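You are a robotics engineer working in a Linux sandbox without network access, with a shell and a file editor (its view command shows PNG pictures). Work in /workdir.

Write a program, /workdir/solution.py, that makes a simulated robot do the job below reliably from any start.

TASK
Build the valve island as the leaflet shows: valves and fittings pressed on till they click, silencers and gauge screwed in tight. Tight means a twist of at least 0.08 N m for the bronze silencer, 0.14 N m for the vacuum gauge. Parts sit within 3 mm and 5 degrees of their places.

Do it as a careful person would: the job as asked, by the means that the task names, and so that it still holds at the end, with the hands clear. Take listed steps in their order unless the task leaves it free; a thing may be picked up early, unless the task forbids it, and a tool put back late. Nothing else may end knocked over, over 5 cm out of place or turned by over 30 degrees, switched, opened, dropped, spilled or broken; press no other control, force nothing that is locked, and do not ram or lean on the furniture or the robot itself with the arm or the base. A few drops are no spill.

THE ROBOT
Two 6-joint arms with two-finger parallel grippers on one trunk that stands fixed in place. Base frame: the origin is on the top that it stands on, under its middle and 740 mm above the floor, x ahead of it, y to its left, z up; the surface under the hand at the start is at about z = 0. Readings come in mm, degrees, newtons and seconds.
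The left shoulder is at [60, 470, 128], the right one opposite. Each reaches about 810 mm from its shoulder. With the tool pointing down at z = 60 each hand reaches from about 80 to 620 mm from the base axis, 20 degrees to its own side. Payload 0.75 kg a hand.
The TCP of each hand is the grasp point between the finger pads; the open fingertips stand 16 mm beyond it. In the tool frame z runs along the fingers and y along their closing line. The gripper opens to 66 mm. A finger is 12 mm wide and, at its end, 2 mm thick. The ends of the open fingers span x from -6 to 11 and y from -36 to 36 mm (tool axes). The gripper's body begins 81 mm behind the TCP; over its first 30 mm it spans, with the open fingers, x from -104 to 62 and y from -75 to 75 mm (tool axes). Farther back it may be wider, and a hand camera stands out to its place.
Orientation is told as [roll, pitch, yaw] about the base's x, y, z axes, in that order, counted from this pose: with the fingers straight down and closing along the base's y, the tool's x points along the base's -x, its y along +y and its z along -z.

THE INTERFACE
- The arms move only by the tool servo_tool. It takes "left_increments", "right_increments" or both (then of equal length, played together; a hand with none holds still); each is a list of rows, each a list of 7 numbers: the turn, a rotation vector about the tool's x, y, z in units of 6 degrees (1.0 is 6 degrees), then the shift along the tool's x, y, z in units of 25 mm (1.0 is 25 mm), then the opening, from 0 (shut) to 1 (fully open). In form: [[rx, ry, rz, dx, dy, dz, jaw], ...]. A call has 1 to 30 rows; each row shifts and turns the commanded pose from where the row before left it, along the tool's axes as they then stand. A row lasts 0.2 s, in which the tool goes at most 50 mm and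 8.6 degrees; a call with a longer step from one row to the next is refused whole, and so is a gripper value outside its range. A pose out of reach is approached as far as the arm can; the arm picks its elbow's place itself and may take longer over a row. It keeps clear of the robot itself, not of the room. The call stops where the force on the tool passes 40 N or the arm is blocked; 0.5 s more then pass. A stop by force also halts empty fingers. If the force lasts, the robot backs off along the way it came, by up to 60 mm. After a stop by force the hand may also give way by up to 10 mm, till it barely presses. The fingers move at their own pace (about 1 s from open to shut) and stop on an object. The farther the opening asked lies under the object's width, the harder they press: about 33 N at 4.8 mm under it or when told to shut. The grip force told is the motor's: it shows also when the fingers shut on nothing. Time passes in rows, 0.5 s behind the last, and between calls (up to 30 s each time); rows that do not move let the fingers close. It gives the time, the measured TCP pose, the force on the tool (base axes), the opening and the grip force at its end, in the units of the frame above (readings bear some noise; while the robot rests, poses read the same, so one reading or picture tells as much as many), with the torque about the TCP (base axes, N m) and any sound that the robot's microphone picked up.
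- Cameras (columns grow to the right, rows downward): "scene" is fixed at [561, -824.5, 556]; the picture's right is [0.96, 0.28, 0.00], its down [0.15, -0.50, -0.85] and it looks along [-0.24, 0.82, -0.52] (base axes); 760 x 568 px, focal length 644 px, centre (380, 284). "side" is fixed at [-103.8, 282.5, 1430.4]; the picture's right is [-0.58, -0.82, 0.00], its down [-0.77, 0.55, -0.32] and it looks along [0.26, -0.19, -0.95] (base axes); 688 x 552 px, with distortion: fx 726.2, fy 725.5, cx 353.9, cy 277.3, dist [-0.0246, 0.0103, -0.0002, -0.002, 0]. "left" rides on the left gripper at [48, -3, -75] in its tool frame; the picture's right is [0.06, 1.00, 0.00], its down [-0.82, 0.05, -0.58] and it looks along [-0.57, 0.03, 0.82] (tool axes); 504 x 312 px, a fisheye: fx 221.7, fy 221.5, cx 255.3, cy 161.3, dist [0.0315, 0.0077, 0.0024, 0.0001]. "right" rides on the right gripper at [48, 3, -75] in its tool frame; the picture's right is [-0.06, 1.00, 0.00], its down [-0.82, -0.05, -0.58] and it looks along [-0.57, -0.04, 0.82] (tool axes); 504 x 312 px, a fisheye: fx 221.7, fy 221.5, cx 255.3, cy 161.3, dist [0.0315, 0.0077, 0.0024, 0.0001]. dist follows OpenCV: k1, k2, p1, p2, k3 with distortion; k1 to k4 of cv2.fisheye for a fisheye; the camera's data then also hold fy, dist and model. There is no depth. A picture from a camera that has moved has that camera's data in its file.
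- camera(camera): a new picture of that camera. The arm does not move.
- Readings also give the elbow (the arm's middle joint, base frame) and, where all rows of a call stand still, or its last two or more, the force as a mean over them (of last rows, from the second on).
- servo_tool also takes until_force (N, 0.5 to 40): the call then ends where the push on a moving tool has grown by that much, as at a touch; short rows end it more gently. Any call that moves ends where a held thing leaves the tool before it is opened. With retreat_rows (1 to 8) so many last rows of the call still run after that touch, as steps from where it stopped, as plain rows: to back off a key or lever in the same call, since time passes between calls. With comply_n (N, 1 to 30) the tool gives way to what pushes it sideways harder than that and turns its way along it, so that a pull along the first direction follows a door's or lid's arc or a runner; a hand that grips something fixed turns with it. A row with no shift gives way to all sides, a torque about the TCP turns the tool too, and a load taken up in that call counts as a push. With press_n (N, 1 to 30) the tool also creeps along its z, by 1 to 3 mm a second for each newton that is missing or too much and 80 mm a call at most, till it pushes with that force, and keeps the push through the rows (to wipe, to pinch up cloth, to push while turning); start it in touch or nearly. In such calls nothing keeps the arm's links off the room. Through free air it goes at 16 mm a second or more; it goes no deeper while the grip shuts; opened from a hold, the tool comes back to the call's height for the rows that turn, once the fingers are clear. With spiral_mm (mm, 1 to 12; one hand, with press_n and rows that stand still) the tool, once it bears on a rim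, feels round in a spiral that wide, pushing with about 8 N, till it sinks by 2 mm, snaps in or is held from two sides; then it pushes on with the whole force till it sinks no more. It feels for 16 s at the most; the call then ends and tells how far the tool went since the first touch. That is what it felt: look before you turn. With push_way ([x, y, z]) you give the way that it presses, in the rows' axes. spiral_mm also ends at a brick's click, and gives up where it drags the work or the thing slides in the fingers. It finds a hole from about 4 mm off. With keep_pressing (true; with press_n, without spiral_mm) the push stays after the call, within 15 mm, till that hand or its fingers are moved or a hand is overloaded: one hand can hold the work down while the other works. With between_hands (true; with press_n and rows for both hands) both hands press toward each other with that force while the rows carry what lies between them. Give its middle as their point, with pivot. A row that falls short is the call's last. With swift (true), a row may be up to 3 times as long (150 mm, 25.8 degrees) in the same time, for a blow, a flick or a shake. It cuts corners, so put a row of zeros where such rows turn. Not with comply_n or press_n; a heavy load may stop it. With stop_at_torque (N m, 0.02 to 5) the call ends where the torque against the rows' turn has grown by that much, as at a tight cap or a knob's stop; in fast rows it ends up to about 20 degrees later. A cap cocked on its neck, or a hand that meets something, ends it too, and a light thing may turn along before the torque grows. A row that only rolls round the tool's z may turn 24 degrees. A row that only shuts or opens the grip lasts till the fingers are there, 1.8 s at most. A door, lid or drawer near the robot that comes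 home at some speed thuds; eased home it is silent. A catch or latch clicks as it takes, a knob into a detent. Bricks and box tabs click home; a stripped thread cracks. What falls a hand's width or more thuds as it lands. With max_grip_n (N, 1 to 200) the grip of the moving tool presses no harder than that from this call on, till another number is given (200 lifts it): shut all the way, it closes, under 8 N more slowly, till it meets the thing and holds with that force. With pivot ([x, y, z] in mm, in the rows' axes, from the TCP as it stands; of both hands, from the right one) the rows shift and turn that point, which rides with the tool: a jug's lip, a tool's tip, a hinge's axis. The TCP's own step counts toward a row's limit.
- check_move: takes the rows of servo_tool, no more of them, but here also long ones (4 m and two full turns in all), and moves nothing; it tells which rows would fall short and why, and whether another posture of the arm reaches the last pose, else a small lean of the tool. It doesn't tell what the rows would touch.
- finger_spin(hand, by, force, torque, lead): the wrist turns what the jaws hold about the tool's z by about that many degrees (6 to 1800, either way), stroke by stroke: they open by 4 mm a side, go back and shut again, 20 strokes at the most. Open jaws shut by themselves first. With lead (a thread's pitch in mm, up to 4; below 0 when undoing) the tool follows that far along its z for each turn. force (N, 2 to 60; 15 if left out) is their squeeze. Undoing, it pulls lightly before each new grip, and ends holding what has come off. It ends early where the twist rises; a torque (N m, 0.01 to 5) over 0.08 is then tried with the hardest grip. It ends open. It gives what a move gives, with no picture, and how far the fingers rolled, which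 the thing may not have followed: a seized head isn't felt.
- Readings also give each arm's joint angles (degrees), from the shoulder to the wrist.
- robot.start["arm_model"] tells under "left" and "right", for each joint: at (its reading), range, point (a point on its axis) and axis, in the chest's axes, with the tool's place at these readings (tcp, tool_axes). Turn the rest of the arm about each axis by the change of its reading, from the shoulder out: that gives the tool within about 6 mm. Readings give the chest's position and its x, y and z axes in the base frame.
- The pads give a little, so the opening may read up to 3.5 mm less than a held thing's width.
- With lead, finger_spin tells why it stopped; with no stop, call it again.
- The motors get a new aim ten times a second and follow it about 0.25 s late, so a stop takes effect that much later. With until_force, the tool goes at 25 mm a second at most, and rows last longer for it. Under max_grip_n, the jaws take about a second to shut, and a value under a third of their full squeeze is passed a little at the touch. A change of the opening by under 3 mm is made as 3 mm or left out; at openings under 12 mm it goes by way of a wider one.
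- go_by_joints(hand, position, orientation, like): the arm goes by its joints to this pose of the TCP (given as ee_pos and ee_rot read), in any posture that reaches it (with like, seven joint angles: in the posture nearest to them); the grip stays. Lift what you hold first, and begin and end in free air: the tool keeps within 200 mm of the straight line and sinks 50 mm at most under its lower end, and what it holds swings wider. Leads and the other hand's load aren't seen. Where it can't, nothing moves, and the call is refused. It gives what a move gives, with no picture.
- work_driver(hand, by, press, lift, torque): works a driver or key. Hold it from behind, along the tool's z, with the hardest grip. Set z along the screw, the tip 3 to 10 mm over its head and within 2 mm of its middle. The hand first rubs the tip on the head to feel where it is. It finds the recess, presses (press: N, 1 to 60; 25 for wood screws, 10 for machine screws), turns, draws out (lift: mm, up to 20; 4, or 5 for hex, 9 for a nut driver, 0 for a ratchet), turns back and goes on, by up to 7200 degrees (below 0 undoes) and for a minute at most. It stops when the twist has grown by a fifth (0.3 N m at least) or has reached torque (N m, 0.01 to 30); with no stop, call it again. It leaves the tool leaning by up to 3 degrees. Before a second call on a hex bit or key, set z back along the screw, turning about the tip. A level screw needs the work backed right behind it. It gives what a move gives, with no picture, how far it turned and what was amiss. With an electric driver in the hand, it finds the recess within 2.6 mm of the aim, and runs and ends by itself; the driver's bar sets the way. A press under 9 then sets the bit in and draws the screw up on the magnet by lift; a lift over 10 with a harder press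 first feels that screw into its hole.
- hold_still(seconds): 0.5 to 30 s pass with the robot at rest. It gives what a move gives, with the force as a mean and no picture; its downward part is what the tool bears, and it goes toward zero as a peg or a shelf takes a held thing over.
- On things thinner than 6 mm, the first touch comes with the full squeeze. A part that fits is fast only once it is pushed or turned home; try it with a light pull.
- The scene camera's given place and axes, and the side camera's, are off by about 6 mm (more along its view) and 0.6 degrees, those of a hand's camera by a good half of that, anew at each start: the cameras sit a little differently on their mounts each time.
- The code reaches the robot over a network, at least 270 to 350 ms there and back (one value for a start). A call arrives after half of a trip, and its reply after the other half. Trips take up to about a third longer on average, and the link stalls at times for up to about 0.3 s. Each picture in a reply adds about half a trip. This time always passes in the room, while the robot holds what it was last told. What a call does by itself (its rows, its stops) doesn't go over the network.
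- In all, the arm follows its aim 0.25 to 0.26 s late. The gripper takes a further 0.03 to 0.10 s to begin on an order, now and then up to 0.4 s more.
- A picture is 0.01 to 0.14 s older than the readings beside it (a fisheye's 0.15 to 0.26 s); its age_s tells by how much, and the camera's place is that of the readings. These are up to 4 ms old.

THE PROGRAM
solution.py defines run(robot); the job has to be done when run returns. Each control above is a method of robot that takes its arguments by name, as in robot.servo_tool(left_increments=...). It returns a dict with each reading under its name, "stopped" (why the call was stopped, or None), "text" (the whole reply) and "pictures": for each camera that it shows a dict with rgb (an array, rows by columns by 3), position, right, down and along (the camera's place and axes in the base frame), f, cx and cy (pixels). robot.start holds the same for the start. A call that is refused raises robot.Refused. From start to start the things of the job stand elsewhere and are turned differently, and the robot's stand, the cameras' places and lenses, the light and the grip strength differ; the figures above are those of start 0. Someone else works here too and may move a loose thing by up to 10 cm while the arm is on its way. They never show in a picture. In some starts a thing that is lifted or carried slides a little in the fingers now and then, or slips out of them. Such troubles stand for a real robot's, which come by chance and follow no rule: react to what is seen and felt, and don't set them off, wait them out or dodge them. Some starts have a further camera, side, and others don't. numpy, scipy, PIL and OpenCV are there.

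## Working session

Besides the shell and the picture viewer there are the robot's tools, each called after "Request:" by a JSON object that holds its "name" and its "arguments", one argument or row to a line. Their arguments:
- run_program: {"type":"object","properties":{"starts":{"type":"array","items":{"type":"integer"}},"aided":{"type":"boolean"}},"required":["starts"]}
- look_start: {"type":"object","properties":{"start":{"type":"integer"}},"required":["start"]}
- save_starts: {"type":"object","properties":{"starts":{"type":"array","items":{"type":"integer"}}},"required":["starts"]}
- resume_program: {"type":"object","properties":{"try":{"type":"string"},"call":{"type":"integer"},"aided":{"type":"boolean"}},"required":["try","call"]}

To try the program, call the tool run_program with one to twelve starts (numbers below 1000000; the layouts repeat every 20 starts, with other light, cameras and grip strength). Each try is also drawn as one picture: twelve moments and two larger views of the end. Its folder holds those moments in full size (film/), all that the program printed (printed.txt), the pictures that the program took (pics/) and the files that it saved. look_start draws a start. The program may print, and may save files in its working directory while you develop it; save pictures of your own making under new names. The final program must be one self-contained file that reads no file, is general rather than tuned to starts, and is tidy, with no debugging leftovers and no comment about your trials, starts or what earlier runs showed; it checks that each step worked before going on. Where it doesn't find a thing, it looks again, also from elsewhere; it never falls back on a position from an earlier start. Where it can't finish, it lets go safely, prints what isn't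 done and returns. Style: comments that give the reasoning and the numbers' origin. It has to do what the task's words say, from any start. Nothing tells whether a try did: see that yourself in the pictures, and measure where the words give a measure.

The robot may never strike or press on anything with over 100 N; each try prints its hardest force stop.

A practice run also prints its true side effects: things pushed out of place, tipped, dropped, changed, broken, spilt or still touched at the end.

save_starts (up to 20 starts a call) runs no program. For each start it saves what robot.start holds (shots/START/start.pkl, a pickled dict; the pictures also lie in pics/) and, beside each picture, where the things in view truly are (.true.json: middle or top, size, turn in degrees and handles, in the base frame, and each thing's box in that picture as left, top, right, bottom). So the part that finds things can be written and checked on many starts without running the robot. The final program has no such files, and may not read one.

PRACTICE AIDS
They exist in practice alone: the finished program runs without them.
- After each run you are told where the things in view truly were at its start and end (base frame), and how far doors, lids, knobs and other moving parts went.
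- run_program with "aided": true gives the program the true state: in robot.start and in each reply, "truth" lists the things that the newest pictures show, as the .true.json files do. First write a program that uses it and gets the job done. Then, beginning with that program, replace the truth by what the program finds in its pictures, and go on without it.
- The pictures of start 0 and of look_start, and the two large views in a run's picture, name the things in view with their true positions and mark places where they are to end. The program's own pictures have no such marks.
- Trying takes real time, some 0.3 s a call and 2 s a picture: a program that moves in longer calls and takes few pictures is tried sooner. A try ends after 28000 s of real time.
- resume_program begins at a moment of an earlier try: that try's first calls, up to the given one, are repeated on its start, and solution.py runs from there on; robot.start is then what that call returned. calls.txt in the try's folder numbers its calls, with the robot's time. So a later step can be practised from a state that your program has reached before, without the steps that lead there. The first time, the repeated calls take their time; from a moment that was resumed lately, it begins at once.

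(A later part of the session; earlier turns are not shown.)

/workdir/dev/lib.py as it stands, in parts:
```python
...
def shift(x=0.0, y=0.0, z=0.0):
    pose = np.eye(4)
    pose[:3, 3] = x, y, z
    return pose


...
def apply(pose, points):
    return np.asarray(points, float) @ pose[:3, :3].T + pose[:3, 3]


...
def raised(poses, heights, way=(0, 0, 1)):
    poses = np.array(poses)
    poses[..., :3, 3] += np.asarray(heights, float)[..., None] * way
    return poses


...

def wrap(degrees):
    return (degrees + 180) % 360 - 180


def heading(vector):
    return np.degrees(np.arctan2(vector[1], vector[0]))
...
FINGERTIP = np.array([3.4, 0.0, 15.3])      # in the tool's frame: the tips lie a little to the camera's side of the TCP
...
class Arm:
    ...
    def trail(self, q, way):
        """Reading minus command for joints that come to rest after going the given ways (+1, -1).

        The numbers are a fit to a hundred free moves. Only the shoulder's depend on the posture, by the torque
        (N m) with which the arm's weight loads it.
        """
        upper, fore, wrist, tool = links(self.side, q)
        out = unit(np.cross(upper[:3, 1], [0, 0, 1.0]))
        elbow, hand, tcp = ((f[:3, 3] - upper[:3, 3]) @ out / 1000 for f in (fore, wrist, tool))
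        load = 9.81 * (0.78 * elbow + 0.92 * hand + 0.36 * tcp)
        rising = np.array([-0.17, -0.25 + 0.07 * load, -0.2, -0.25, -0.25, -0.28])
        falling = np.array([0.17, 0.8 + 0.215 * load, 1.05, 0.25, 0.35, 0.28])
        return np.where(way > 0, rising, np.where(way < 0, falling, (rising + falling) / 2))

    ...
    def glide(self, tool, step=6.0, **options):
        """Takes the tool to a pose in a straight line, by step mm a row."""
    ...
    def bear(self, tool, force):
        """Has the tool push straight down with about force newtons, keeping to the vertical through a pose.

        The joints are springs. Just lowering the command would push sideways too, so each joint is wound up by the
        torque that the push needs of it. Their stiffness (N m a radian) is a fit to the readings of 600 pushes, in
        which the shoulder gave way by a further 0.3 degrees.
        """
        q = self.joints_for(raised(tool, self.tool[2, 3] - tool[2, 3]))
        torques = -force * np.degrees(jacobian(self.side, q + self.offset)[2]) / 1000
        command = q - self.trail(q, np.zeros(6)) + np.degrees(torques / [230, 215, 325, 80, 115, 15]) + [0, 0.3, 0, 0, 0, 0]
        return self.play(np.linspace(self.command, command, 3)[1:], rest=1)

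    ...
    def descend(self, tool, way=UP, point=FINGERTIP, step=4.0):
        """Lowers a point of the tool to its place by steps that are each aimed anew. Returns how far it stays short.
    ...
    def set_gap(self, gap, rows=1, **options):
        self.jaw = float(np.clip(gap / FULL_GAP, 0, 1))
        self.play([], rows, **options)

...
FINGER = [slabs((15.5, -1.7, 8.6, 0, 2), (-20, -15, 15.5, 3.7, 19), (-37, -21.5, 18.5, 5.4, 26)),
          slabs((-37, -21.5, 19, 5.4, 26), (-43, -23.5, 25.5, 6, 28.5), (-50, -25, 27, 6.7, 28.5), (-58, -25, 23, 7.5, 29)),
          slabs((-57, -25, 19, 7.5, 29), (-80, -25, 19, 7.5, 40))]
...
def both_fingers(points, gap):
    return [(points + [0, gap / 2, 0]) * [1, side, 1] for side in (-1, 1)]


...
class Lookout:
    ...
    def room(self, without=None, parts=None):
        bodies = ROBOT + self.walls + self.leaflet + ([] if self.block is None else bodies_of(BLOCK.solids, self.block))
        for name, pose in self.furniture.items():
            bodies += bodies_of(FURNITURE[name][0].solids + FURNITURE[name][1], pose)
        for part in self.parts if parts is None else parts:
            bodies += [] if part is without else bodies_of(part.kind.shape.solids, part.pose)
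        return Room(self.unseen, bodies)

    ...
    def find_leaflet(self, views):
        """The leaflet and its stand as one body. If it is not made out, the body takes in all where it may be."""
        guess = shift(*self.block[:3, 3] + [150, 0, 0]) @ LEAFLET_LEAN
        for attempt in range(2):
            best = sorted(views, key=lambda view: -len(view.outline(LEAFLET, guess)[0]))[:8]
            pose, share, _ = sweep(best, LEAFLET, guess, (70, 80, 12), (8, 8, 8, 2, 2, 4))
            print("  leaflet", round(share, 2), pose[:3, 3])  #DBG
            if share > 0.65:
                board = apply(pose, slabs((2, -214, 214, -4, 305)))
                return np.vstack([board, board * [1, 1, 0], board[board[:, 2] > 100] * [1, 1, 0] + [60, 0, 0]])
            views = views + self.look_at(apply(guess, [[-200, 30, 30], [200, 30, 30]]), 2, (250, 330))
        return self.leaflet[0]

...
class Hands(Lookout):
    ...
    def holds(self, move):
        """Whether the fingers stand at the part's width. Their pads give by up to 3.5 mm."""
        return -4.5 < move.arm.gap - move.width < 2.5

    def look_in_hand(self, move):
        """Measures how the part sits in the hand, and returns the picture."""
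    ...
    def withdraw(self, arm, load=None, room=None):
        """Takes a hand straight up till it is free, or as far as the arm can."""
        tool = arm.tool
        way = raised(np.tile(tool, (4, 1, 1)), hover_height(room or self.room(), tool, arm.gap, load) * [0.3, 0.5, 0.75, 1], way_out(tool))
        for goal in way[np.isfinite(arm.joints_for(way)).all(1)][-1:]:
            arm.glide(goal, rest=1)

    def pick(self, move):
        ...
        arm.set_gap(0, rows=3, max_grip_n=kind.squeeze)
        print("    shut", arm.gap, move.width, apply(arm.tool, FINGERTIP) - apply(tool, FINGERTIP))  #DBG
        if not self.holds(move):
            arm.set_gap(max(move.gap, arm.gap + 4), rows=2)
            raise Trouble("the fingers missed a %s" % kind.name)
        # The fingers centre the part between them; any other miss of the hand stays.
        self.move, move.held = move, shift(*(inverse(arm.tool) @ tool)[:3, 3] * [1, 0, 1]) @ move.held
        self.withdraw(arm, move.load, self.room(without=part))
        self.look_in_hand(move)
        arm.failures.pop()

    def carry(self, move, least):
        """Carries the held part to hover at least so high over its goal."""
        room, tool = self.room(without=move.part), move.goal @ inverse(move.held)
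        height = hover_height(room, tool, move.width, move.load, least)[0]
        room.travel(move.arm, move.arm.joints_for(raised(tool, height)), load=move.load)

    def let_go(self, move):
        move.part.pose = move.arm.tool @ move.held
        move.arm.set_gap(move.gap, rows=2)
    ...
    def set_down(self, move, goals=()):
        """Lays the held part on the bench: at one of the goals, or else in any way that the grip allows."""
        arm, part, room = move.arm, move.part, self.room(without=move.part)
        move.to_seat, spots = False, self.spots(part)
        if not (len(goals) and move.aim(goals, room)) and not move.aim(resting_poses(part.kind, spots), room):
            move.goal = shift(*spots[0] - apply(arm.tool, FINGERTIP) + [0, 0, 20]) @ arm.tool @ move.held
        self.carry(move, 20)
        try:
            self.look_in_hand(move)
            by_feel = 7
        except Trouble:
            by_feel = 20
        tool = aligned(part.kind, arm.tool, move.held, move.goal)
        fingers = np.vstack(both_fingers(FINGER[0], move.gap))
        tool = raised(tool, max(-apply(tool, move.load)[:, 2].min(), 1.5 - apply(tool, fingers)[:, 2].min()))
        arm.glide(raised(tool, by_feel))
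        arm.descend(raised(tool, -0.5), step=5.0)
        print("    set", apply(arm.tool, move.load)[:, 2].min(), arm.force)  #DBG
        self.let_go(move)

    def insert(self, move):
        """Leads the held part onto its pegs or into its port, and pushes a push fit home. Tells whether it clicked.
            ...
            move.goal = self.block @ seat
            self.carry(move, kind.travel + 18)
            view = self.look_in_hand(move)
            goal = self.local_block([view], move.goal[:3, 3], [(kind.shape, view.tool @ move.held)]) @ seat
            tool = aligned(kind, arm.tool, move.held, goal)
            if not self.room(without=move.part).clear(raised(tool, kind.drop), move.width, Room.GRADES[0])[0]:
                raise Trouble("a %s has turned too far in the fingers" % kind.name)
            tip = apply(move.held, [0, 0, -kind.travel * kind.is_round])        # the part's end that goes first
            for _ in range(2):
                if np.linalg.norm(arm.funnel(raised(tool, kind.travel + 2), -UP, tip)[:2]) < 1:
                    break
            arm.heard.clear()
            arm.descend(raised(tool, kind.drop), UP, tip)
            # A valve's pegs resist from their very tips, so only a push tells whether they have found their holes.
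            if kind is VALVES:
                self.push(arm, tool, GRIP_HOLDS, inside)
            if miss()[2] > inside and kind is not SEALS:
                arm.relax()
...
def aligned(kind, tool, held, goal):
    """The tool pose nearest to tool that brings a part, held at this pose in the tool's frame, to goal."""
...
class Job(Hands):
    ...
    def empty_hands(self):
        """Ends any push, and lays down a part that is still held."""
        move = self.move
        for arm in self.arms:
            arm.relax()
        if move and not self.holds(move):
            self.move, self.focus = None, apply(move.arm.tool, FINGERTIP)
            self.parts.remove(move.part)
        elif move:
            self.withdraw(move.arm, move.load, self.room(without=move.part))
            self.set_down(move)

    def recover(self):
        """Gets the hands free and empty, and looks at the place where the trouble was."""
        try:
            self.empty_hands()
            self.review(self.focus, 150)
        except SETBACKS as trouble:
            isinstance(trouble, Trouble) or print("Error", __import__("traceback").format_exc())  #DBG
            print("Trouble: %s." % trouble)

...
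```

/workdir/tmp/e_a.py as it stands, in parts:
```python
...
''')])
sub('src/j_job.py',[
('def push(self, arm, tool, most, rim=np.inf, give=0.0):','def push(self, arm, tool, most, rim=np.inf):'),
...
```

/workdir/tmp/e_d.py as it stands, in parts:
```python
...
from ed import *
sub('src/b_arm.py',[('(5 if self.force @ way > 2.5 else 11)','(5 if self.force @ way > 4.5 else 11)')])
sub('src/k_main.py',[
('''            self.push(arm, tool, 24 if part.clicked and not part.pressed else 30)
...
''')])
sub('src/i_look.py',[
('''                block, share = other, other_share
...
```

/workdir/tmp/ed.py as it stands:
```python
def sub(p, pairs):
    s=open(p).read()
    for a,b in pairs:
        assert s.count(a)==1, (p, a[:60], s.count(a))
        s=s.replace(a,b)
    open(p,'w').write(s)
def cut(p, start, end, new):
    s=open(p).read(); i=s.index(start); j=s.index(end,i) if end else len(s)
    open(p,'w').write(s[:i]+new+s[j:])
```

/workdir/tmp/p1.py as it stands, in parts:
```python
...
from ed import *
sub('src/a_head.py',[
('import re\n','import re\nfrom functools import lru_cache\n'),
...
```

```bash
cd /workdir && cat > tmp/e_e.py <<'E'
import sys; sys.path.insert(0,'tmp')
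from ed import *
cut('src/j_job.py','''        try:
            self.look_in_hand(move)
            by_feel = 7''','''        print("    set"''','''        try:
            self.look_in_hand(move)
            doubt = 0
        except Trouble:
            doubt = 20      # mm by which the part may hang higher or lower; the hand feels its way down through that
        tool = aligned(part.kind, arm.tool, move.held, move.goal)
        part_down = -apply(tool, move.load)[:, 2].min()
        fingers_down = 1.5 - apply(tool, np.vstack(both_fingers(FINGER[0], move.gap)))[:, 2].min()
        arm.glide(raised(tool, max(part_down, fingers_down) + 7 + doubt))
        arm.descend(raised(tool, max(part_down - doubt, fingers_down) - 0.5), step=5.0)
''')
cut('src/k_main.py','''        if move and not self.holds(move):''','''    def recover(''','''        if not move:
            return
        move.arm.set_gap(0, rows=2)
        if move.arm.gap < 1.5:
            self.move, self.focus = None, apply(move.arm.tool, FINGERTIP)
            self.parts.remove(move.part)
            return
        if not self.holds(move):
            move.held = shift(z=15) @ move.held     # it has slid out, and the fingers have caught a thinner end of it
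        self.withdraw(move.arm, move.load, self.room(without=move.part))
        self.set_down(move)

''')
sub('src/a_head.py',[('''def wrap(degrees):
    return (degrees + 180) % 360 - 180


''','')])
sub('src/i_look.py',[('''        for attempt in range(2):
            best = sorted''','''        for _ in range(2):
            best = sorted''')])
sub('src/b_arm.py',[('''The numbers are a fit to a hundred free moves. Only the shoulder's depend on the posture, by the torque
        (N m) with which the arm's weight loads it.''','''The numbers are the joints' friction and sag, measured in free air. Only the shoulder's depend on the posture,
        by the torque (N m) with which the arm's weight loads it.'''),
('''Their stiffness (N m a radian) is a fit to the readings of 600 pushes, in
        which the shoulder gave way by a further 0.3 degrees.''','''Their stiffness (N m a radian) is measured from how far they give under a
        push; the shoulder gives by a further 0.3 degrees.''')])
E
python3 tmp/e_e.py; grep -n "wrap(" src/* dev/*.py | grep -v lib.py | head -3; ./build.sh; awk 'length>120{print FNR": "$0}' solution.py | cut -c1-150 | head -80
```

```text
dev/kin0.py:28:    qb=np.array([s*az,q2,q3,wrap(s*q4+180),-q5,wrap(s*q6+180)])
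300:         turn += way * np.maximum(way * (self.q - self.command - self.trail(self.q, way)) - [0.12, 0.35, 0.35, 0.3, 0.3, 0.3], 0)
314:         command = q - self.trail(q, np.zeros(6)) + np.degrees(torques / [230, 215, 325, 80, 115, 15]) + [0, 0.3, 0, 0, 0, 0]
324:         slants = np.array([length * (np.array([x, y, 0]) / 4 - way) for x, y in unit(np.indices((5, 5)).reshape(2, -1).T - 2.0)])
367:         reply = self.call("servo_tool", **{self.side + "_increments": [[0, 0, float(degrees) / count / 6, 0, 0, 0, self.jaw]] * count})
500:                 inside = (np.where(rate < 0, cross, 0).max(1).clip(0) < np.where(rate > 0, cross, 1).min(1).clip(None, 1))
537:                  + [solid for x in places for solid in (rod(radius, 8, 21.5, "tray", x, -50), mark(bore, 21.5, x, -50))], 3.0)
545:     "left tray": (tray(8, 4.6, (-84, -28, 28, 84)), [box(x - 5, x + 5, 35, 85, 8, 16, "tray") for x in (-84, -28, 28, 84)], 315),
546:     "hose tray": (Shape([box(-108, 108, -154.5, 154.5, 0, 7, "tray")], 4.0), [box(-100, 100, -140, 145, 0, 22, "tray")], 580),
573:           slabs((-37, -21.5, 19, 5.4, 26), (-43, -23.5, 25.5, 6, 28.5), (-50, -25, 27, 6.7, 28.5), (-58, -25, 23, 7.5, 29)),
645:         return points[..., :2] * (angle * self.bend(np.minimum(angle, 1.4)) / radius)[..., None] * self.focal + self.centre
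675:             keep &= ~other.hides(apply(inverse(other_pose) @ pose, points), apply(inverse(other_pose), self.camera[:3, 3]))
722:                 found.append((view, apply(back, shape.points[shown]), normals, (pixels * normals).sum(1) + offset, weight))
760:     maps = np.stack([cv2.GaussianBlur(np.minimum(np.linalg.norm(slope_x * np.cos(a) + slope_y * np.sin(a), axis=2) / level, 8)
784:             row += maps[way, pixels[..., 1].clip(0, maps.shape[1] - 1), pixels[..., 0].clip(0, maps.shape[2] - 1)].sum(1)
787:     return max((fit_edges(views, shape, shift(xs[i], ys[j]) @ turned(pose, turns[k]), spread, (7, 6, 5, 4, 3, 2, 2, 1.5),
796:     ahead = points + np.vstack([np.tile(unit(np.subtract(end, start)), (count, 1)) for start, end, count in FINGER_EDGES])
797:     outward = np.tile(np.repeat([-1, -1, 1], [count for _, _, count in FINGER_EDGES]), 2) * np.repeat([1, -1], len(points))
806:         return sum(np.minimum(sample(view.image, pixels + 2 * normals) - sample(view.image, pixels - 2 * normals), 40).sum()
846:         return np.concatenate([to_vector(shift(*-FINGERTIP) @ state[arm][1] @ inverse(arm.finger_mount) @ shift(*FINGERTIP))
871:     # Margins (mm): of the fingers sideways and downward, then of the rest of the hand. The least lets a fingertip graze.
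900:         i, j = (np.clip((points[..., k] - self.CORNER[k]) / self.CELL + 0.5, 0, self.CELLS[k] - 1).astype(int) for k in (0, 1))
910:         """How deep a resting body's points seem to lie in what bears it: the calibration errs by up to 3 mm in height."""
933:         knee = shoulder_of(arm.side) + 300 * np.stack([np.sin(lean) * np.cos(waist), np.sin(lean) * np.sin(waist), np.cos(lean)], -1)
953:             return self.knee_is_free(arm, path[2:-2]).all() and all(self.clear(tools, gap, margins, load).all() for gap in gaps)
966:         detours = (arm.q + goal) / 2 + np.random.default_rng(0).normal([0, -15, 0, 0, 0, 0], [20, 15, 20, 20, 15, 50], (200, 6))
973:             for (first, last), by in [(pair, []) for pair in lifts] + [(pair, [q]) for pair in lifts[:1] for q in detours]:
1040:         tools[:, :3, 3] = (aims - (cameras[:, :3, :3] @ rays[..., None])[..., 0] * random.uniform(*distances, (tries, 1))
1045:         q, cameras = q[good], np.array([view.camera for view in taken] + list(tools[good] @ arm.mount)).reshape(-1, 4, 4)
1049:         shown = ((local[..., 1] < -0.08) & (local[..., 1] > -0.55) & (local[..., 2] > 0.68) & (unit(sights)[..., 2] < -0.6)
1110:         odds = np.array([(1 + (((values - np.float32(mean)) / np.float32(spread)) ** 2).sum(2) / 8) ** -6 / np.prod(spread)
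1118:         chances["metal"] = 0.5 + 0.3 * (chances["white"] + chances["bronze"]) - 0.2 * (chances["tray"] + chances["wood"])
1137:     return total / max(len(views), 1) / (areas.sum() / 4)       # on average a body shows a quarter of its surface's area
1176:     pose, share, _ = max((fit_edges(views, kind.shape, pose @ rot_z(spin), spread, (5, 4, 3, 2, 1.5), rot_z(-spin) @ about,
1258:                  is_round=False, twins=(np.eye(4),), spins=(0,), perches=(), squeeze=200, drop=0.0, crown=None, twist=0.0, clutch=0):
1264:         self.twins, self.spins = np.array(twins), spins       # turns that leave it as it was; those that a hexagon needs
1269:         self.patches = np.float32(points), np.float32(normals), np.array([LAYERS.index(c) for c in colours]), np.float32(areas)
1275:         # The camera, at (48, 0, -75) in the tool's frame, can't tell a round part's tilt from within 15 degrees of its axis.
1276:         self.fitting_costs = self.fitting_costs + 3 * is_round * (unit((self.grips @ [48, 0, -75, 1])[:, :3] - self.middle)[:, 2] > 0.966)
1296:              [(x, 18, BLOCK_TOP) for x in STATIONS[::-1]], 15, [np.eye(4)], ["seal"], 12, 2, squeeze=12, drop=3.0, crown=(0, 0, 3.7),
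1302:                ((0, 0, 9), "y", 56, LEANS[np.abs(LEANS) > 45], (3, 7), 1.5, 0), ((0, 15.2, 40), "y", 25, LEANS, (3, 7), 2, 20),
1305:               [np.eye(4), shift(z=11) @ rot_y(90), shift(z=11) @ rot_y(-90)], ["white", "black"], 14, 21, crown=(0, 9, 53.5))
1308:                 [(x, FITTING_ROW, BLOCK_TOP) for x in STATIONS[::-1]], 10, [shift(z=8) @ rot_y(90)], ["blue"], 4, 19, True,
1315: GAUGES = Kind("vacuum gauge", GAUGE, [((0, 0, 24), "y", 42, LEANS, (3, 6), 0, 0), ((0, 0, 13.1), "z", 42, [0], (1.5, 4), 2, 0)],
1356:             + np.maximum(q[..., 4] - 112, 0) / 8 + np.maximum(30 - q[..., 4], 0) / 8 + (q[..., 3] / 80) ** 2 + (q[..., 5] / 160) ** 4)
1375:     return [kind.tidy(shift(*spot) @ rot_z(yaw) @ rest) for spot in spots for rest in kind.rests for yaw in range(0, 360, 30)]
1397:         cost, grades = rate(self.arm, raised(np.array(goals)[:, None] @ np.linalg.inv(helds), kind.drop), self.width, room,
1419:         nodes += [node(seat @ twin, kind.drop, kind.travel + 18, kind.fitting_costs) for twin in kind.twins if twin[2, 2] > 0]
1513:         return ([(part.kind.shape, part.pose) for part in self.parts if part is not without and distance(part.middle, point) < 130]
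1514:                 + [(FURNITURE[name][0], pose) for name, pose in self.furniture.items() if distance(pose[:3, 3], point) < 260])
1556:             self.find_furniture(name, views, shift(360, self.block[1, 3] + FURNITURE[name][2]) @ rot_z(-90), (60, 60, 14))
1569:             views += self.look_at(places[SIGN[arm.side] * (self.block[1, 3] - places[:, 1]) > 0], 3, (190, 250), arm, taken)
1642:             views, spans = views + self.look_at(apply(guess, grid((-80, 80), (-100, 100), 80)), 3, (220, 300)), (120, 120, 30)
1648:         for axis, places in enumerate((grid((690, 900), (y - 500, y + 500), 10), grid((530, 690), (y + 610, y + 900), 10))):
1663:         known += [body for name in ("tote", "hose tray") for body in bodies_of(FURNITURE[name][0].solids + FURNITURE[name][1],
1669:                                  known + [body for part in self.parts for body in bodies_of(part.kind.shape.solids, part.pose)])
1682:                 if self.missing(kind) and merit > 0.55 and not any(part.overlaps(kind, found.pose) for part in self.parts):
1691:             fits.append(locate(kind, jostle(np.tile(guess, (1000, 1, 1)), spread, about), views, spread, about, blockers))
1697:             if other_merit > merit + 0.05 and not any(each.overlaps(kind, other) for each in self.parts if each is not part):
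1729:         block, share, _ = fit_edges(views, BLOCK, self.block, (1.2, 1.2, 0.5, 0.2, 0.2, 0.3), about=about, blockers=blockers)
1756:                 places = places[(distance(places, centre) < radius) & (Room(0, ROBOT + self.leaflet).height(places) < 1)]
1782:             return sweep(best_views(views, BLOCK, self.block), BLOCK, self.block, spans, (8, 8, 1, 0.3, 0.3, 3), riders)[:2]
1825:         way = raised(np.tile(tool, (4, 1, 1)), hover_height(room or self.room(), tool, arm.gap, load) * [0.3, 0.5, 0.75, 1], way_out(tool))
2014:             return plan_move(self.arms, part, self.block @ kind.seats[number], self.room(without=part), self.spots(part))
2064:             fits = [refine(kind, raised(seat, off[2, 3]) @ rot_y(lean), views, (0.4, 0.7, 2, 2, 6, 2), np.eye(4), blockers)
2071:         off = min((inverse(seat) @ pose @ twin for twin in kind.twins), key=lambda off: np.linalg.norm(to_vector(off)[3:]))
2078:         if merit > 0.7 and kind.apart(off, shift(z=off[2, 3])) < 3 and off[2, 3] < (2 if part.fast else kind.travel - 2.7):
2085:         A valve's tilt is measured to a degree; it is pressed again from 2.5 degrees on, and from more if that is no help.
2109:         leaning = np.array([rot_y(lean) @ FINGERS_DOWN @ shift(*-FINGERTIP) @ shift(x=5 * np.sign(lean)) for lean in range(-30, 31, 10)])
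2112:         costs = np.array([rate(arm, tools, 0, room)[0] + np.nan_to_num(np.abs(arm.joints_for(tools) - arm.q).max(1)) / 120
2147:                         for first in range(len(rolls)) for last in range(first, len(rolls)) if free[first:last + 1].all()]
2219:             if min(twists[-2:]) > 2 * part.kind.twist or twists[-1] > 3 * part.kind.twist or np.mean(twists[-6:]) > 1.5 * part.kind.twist:
```

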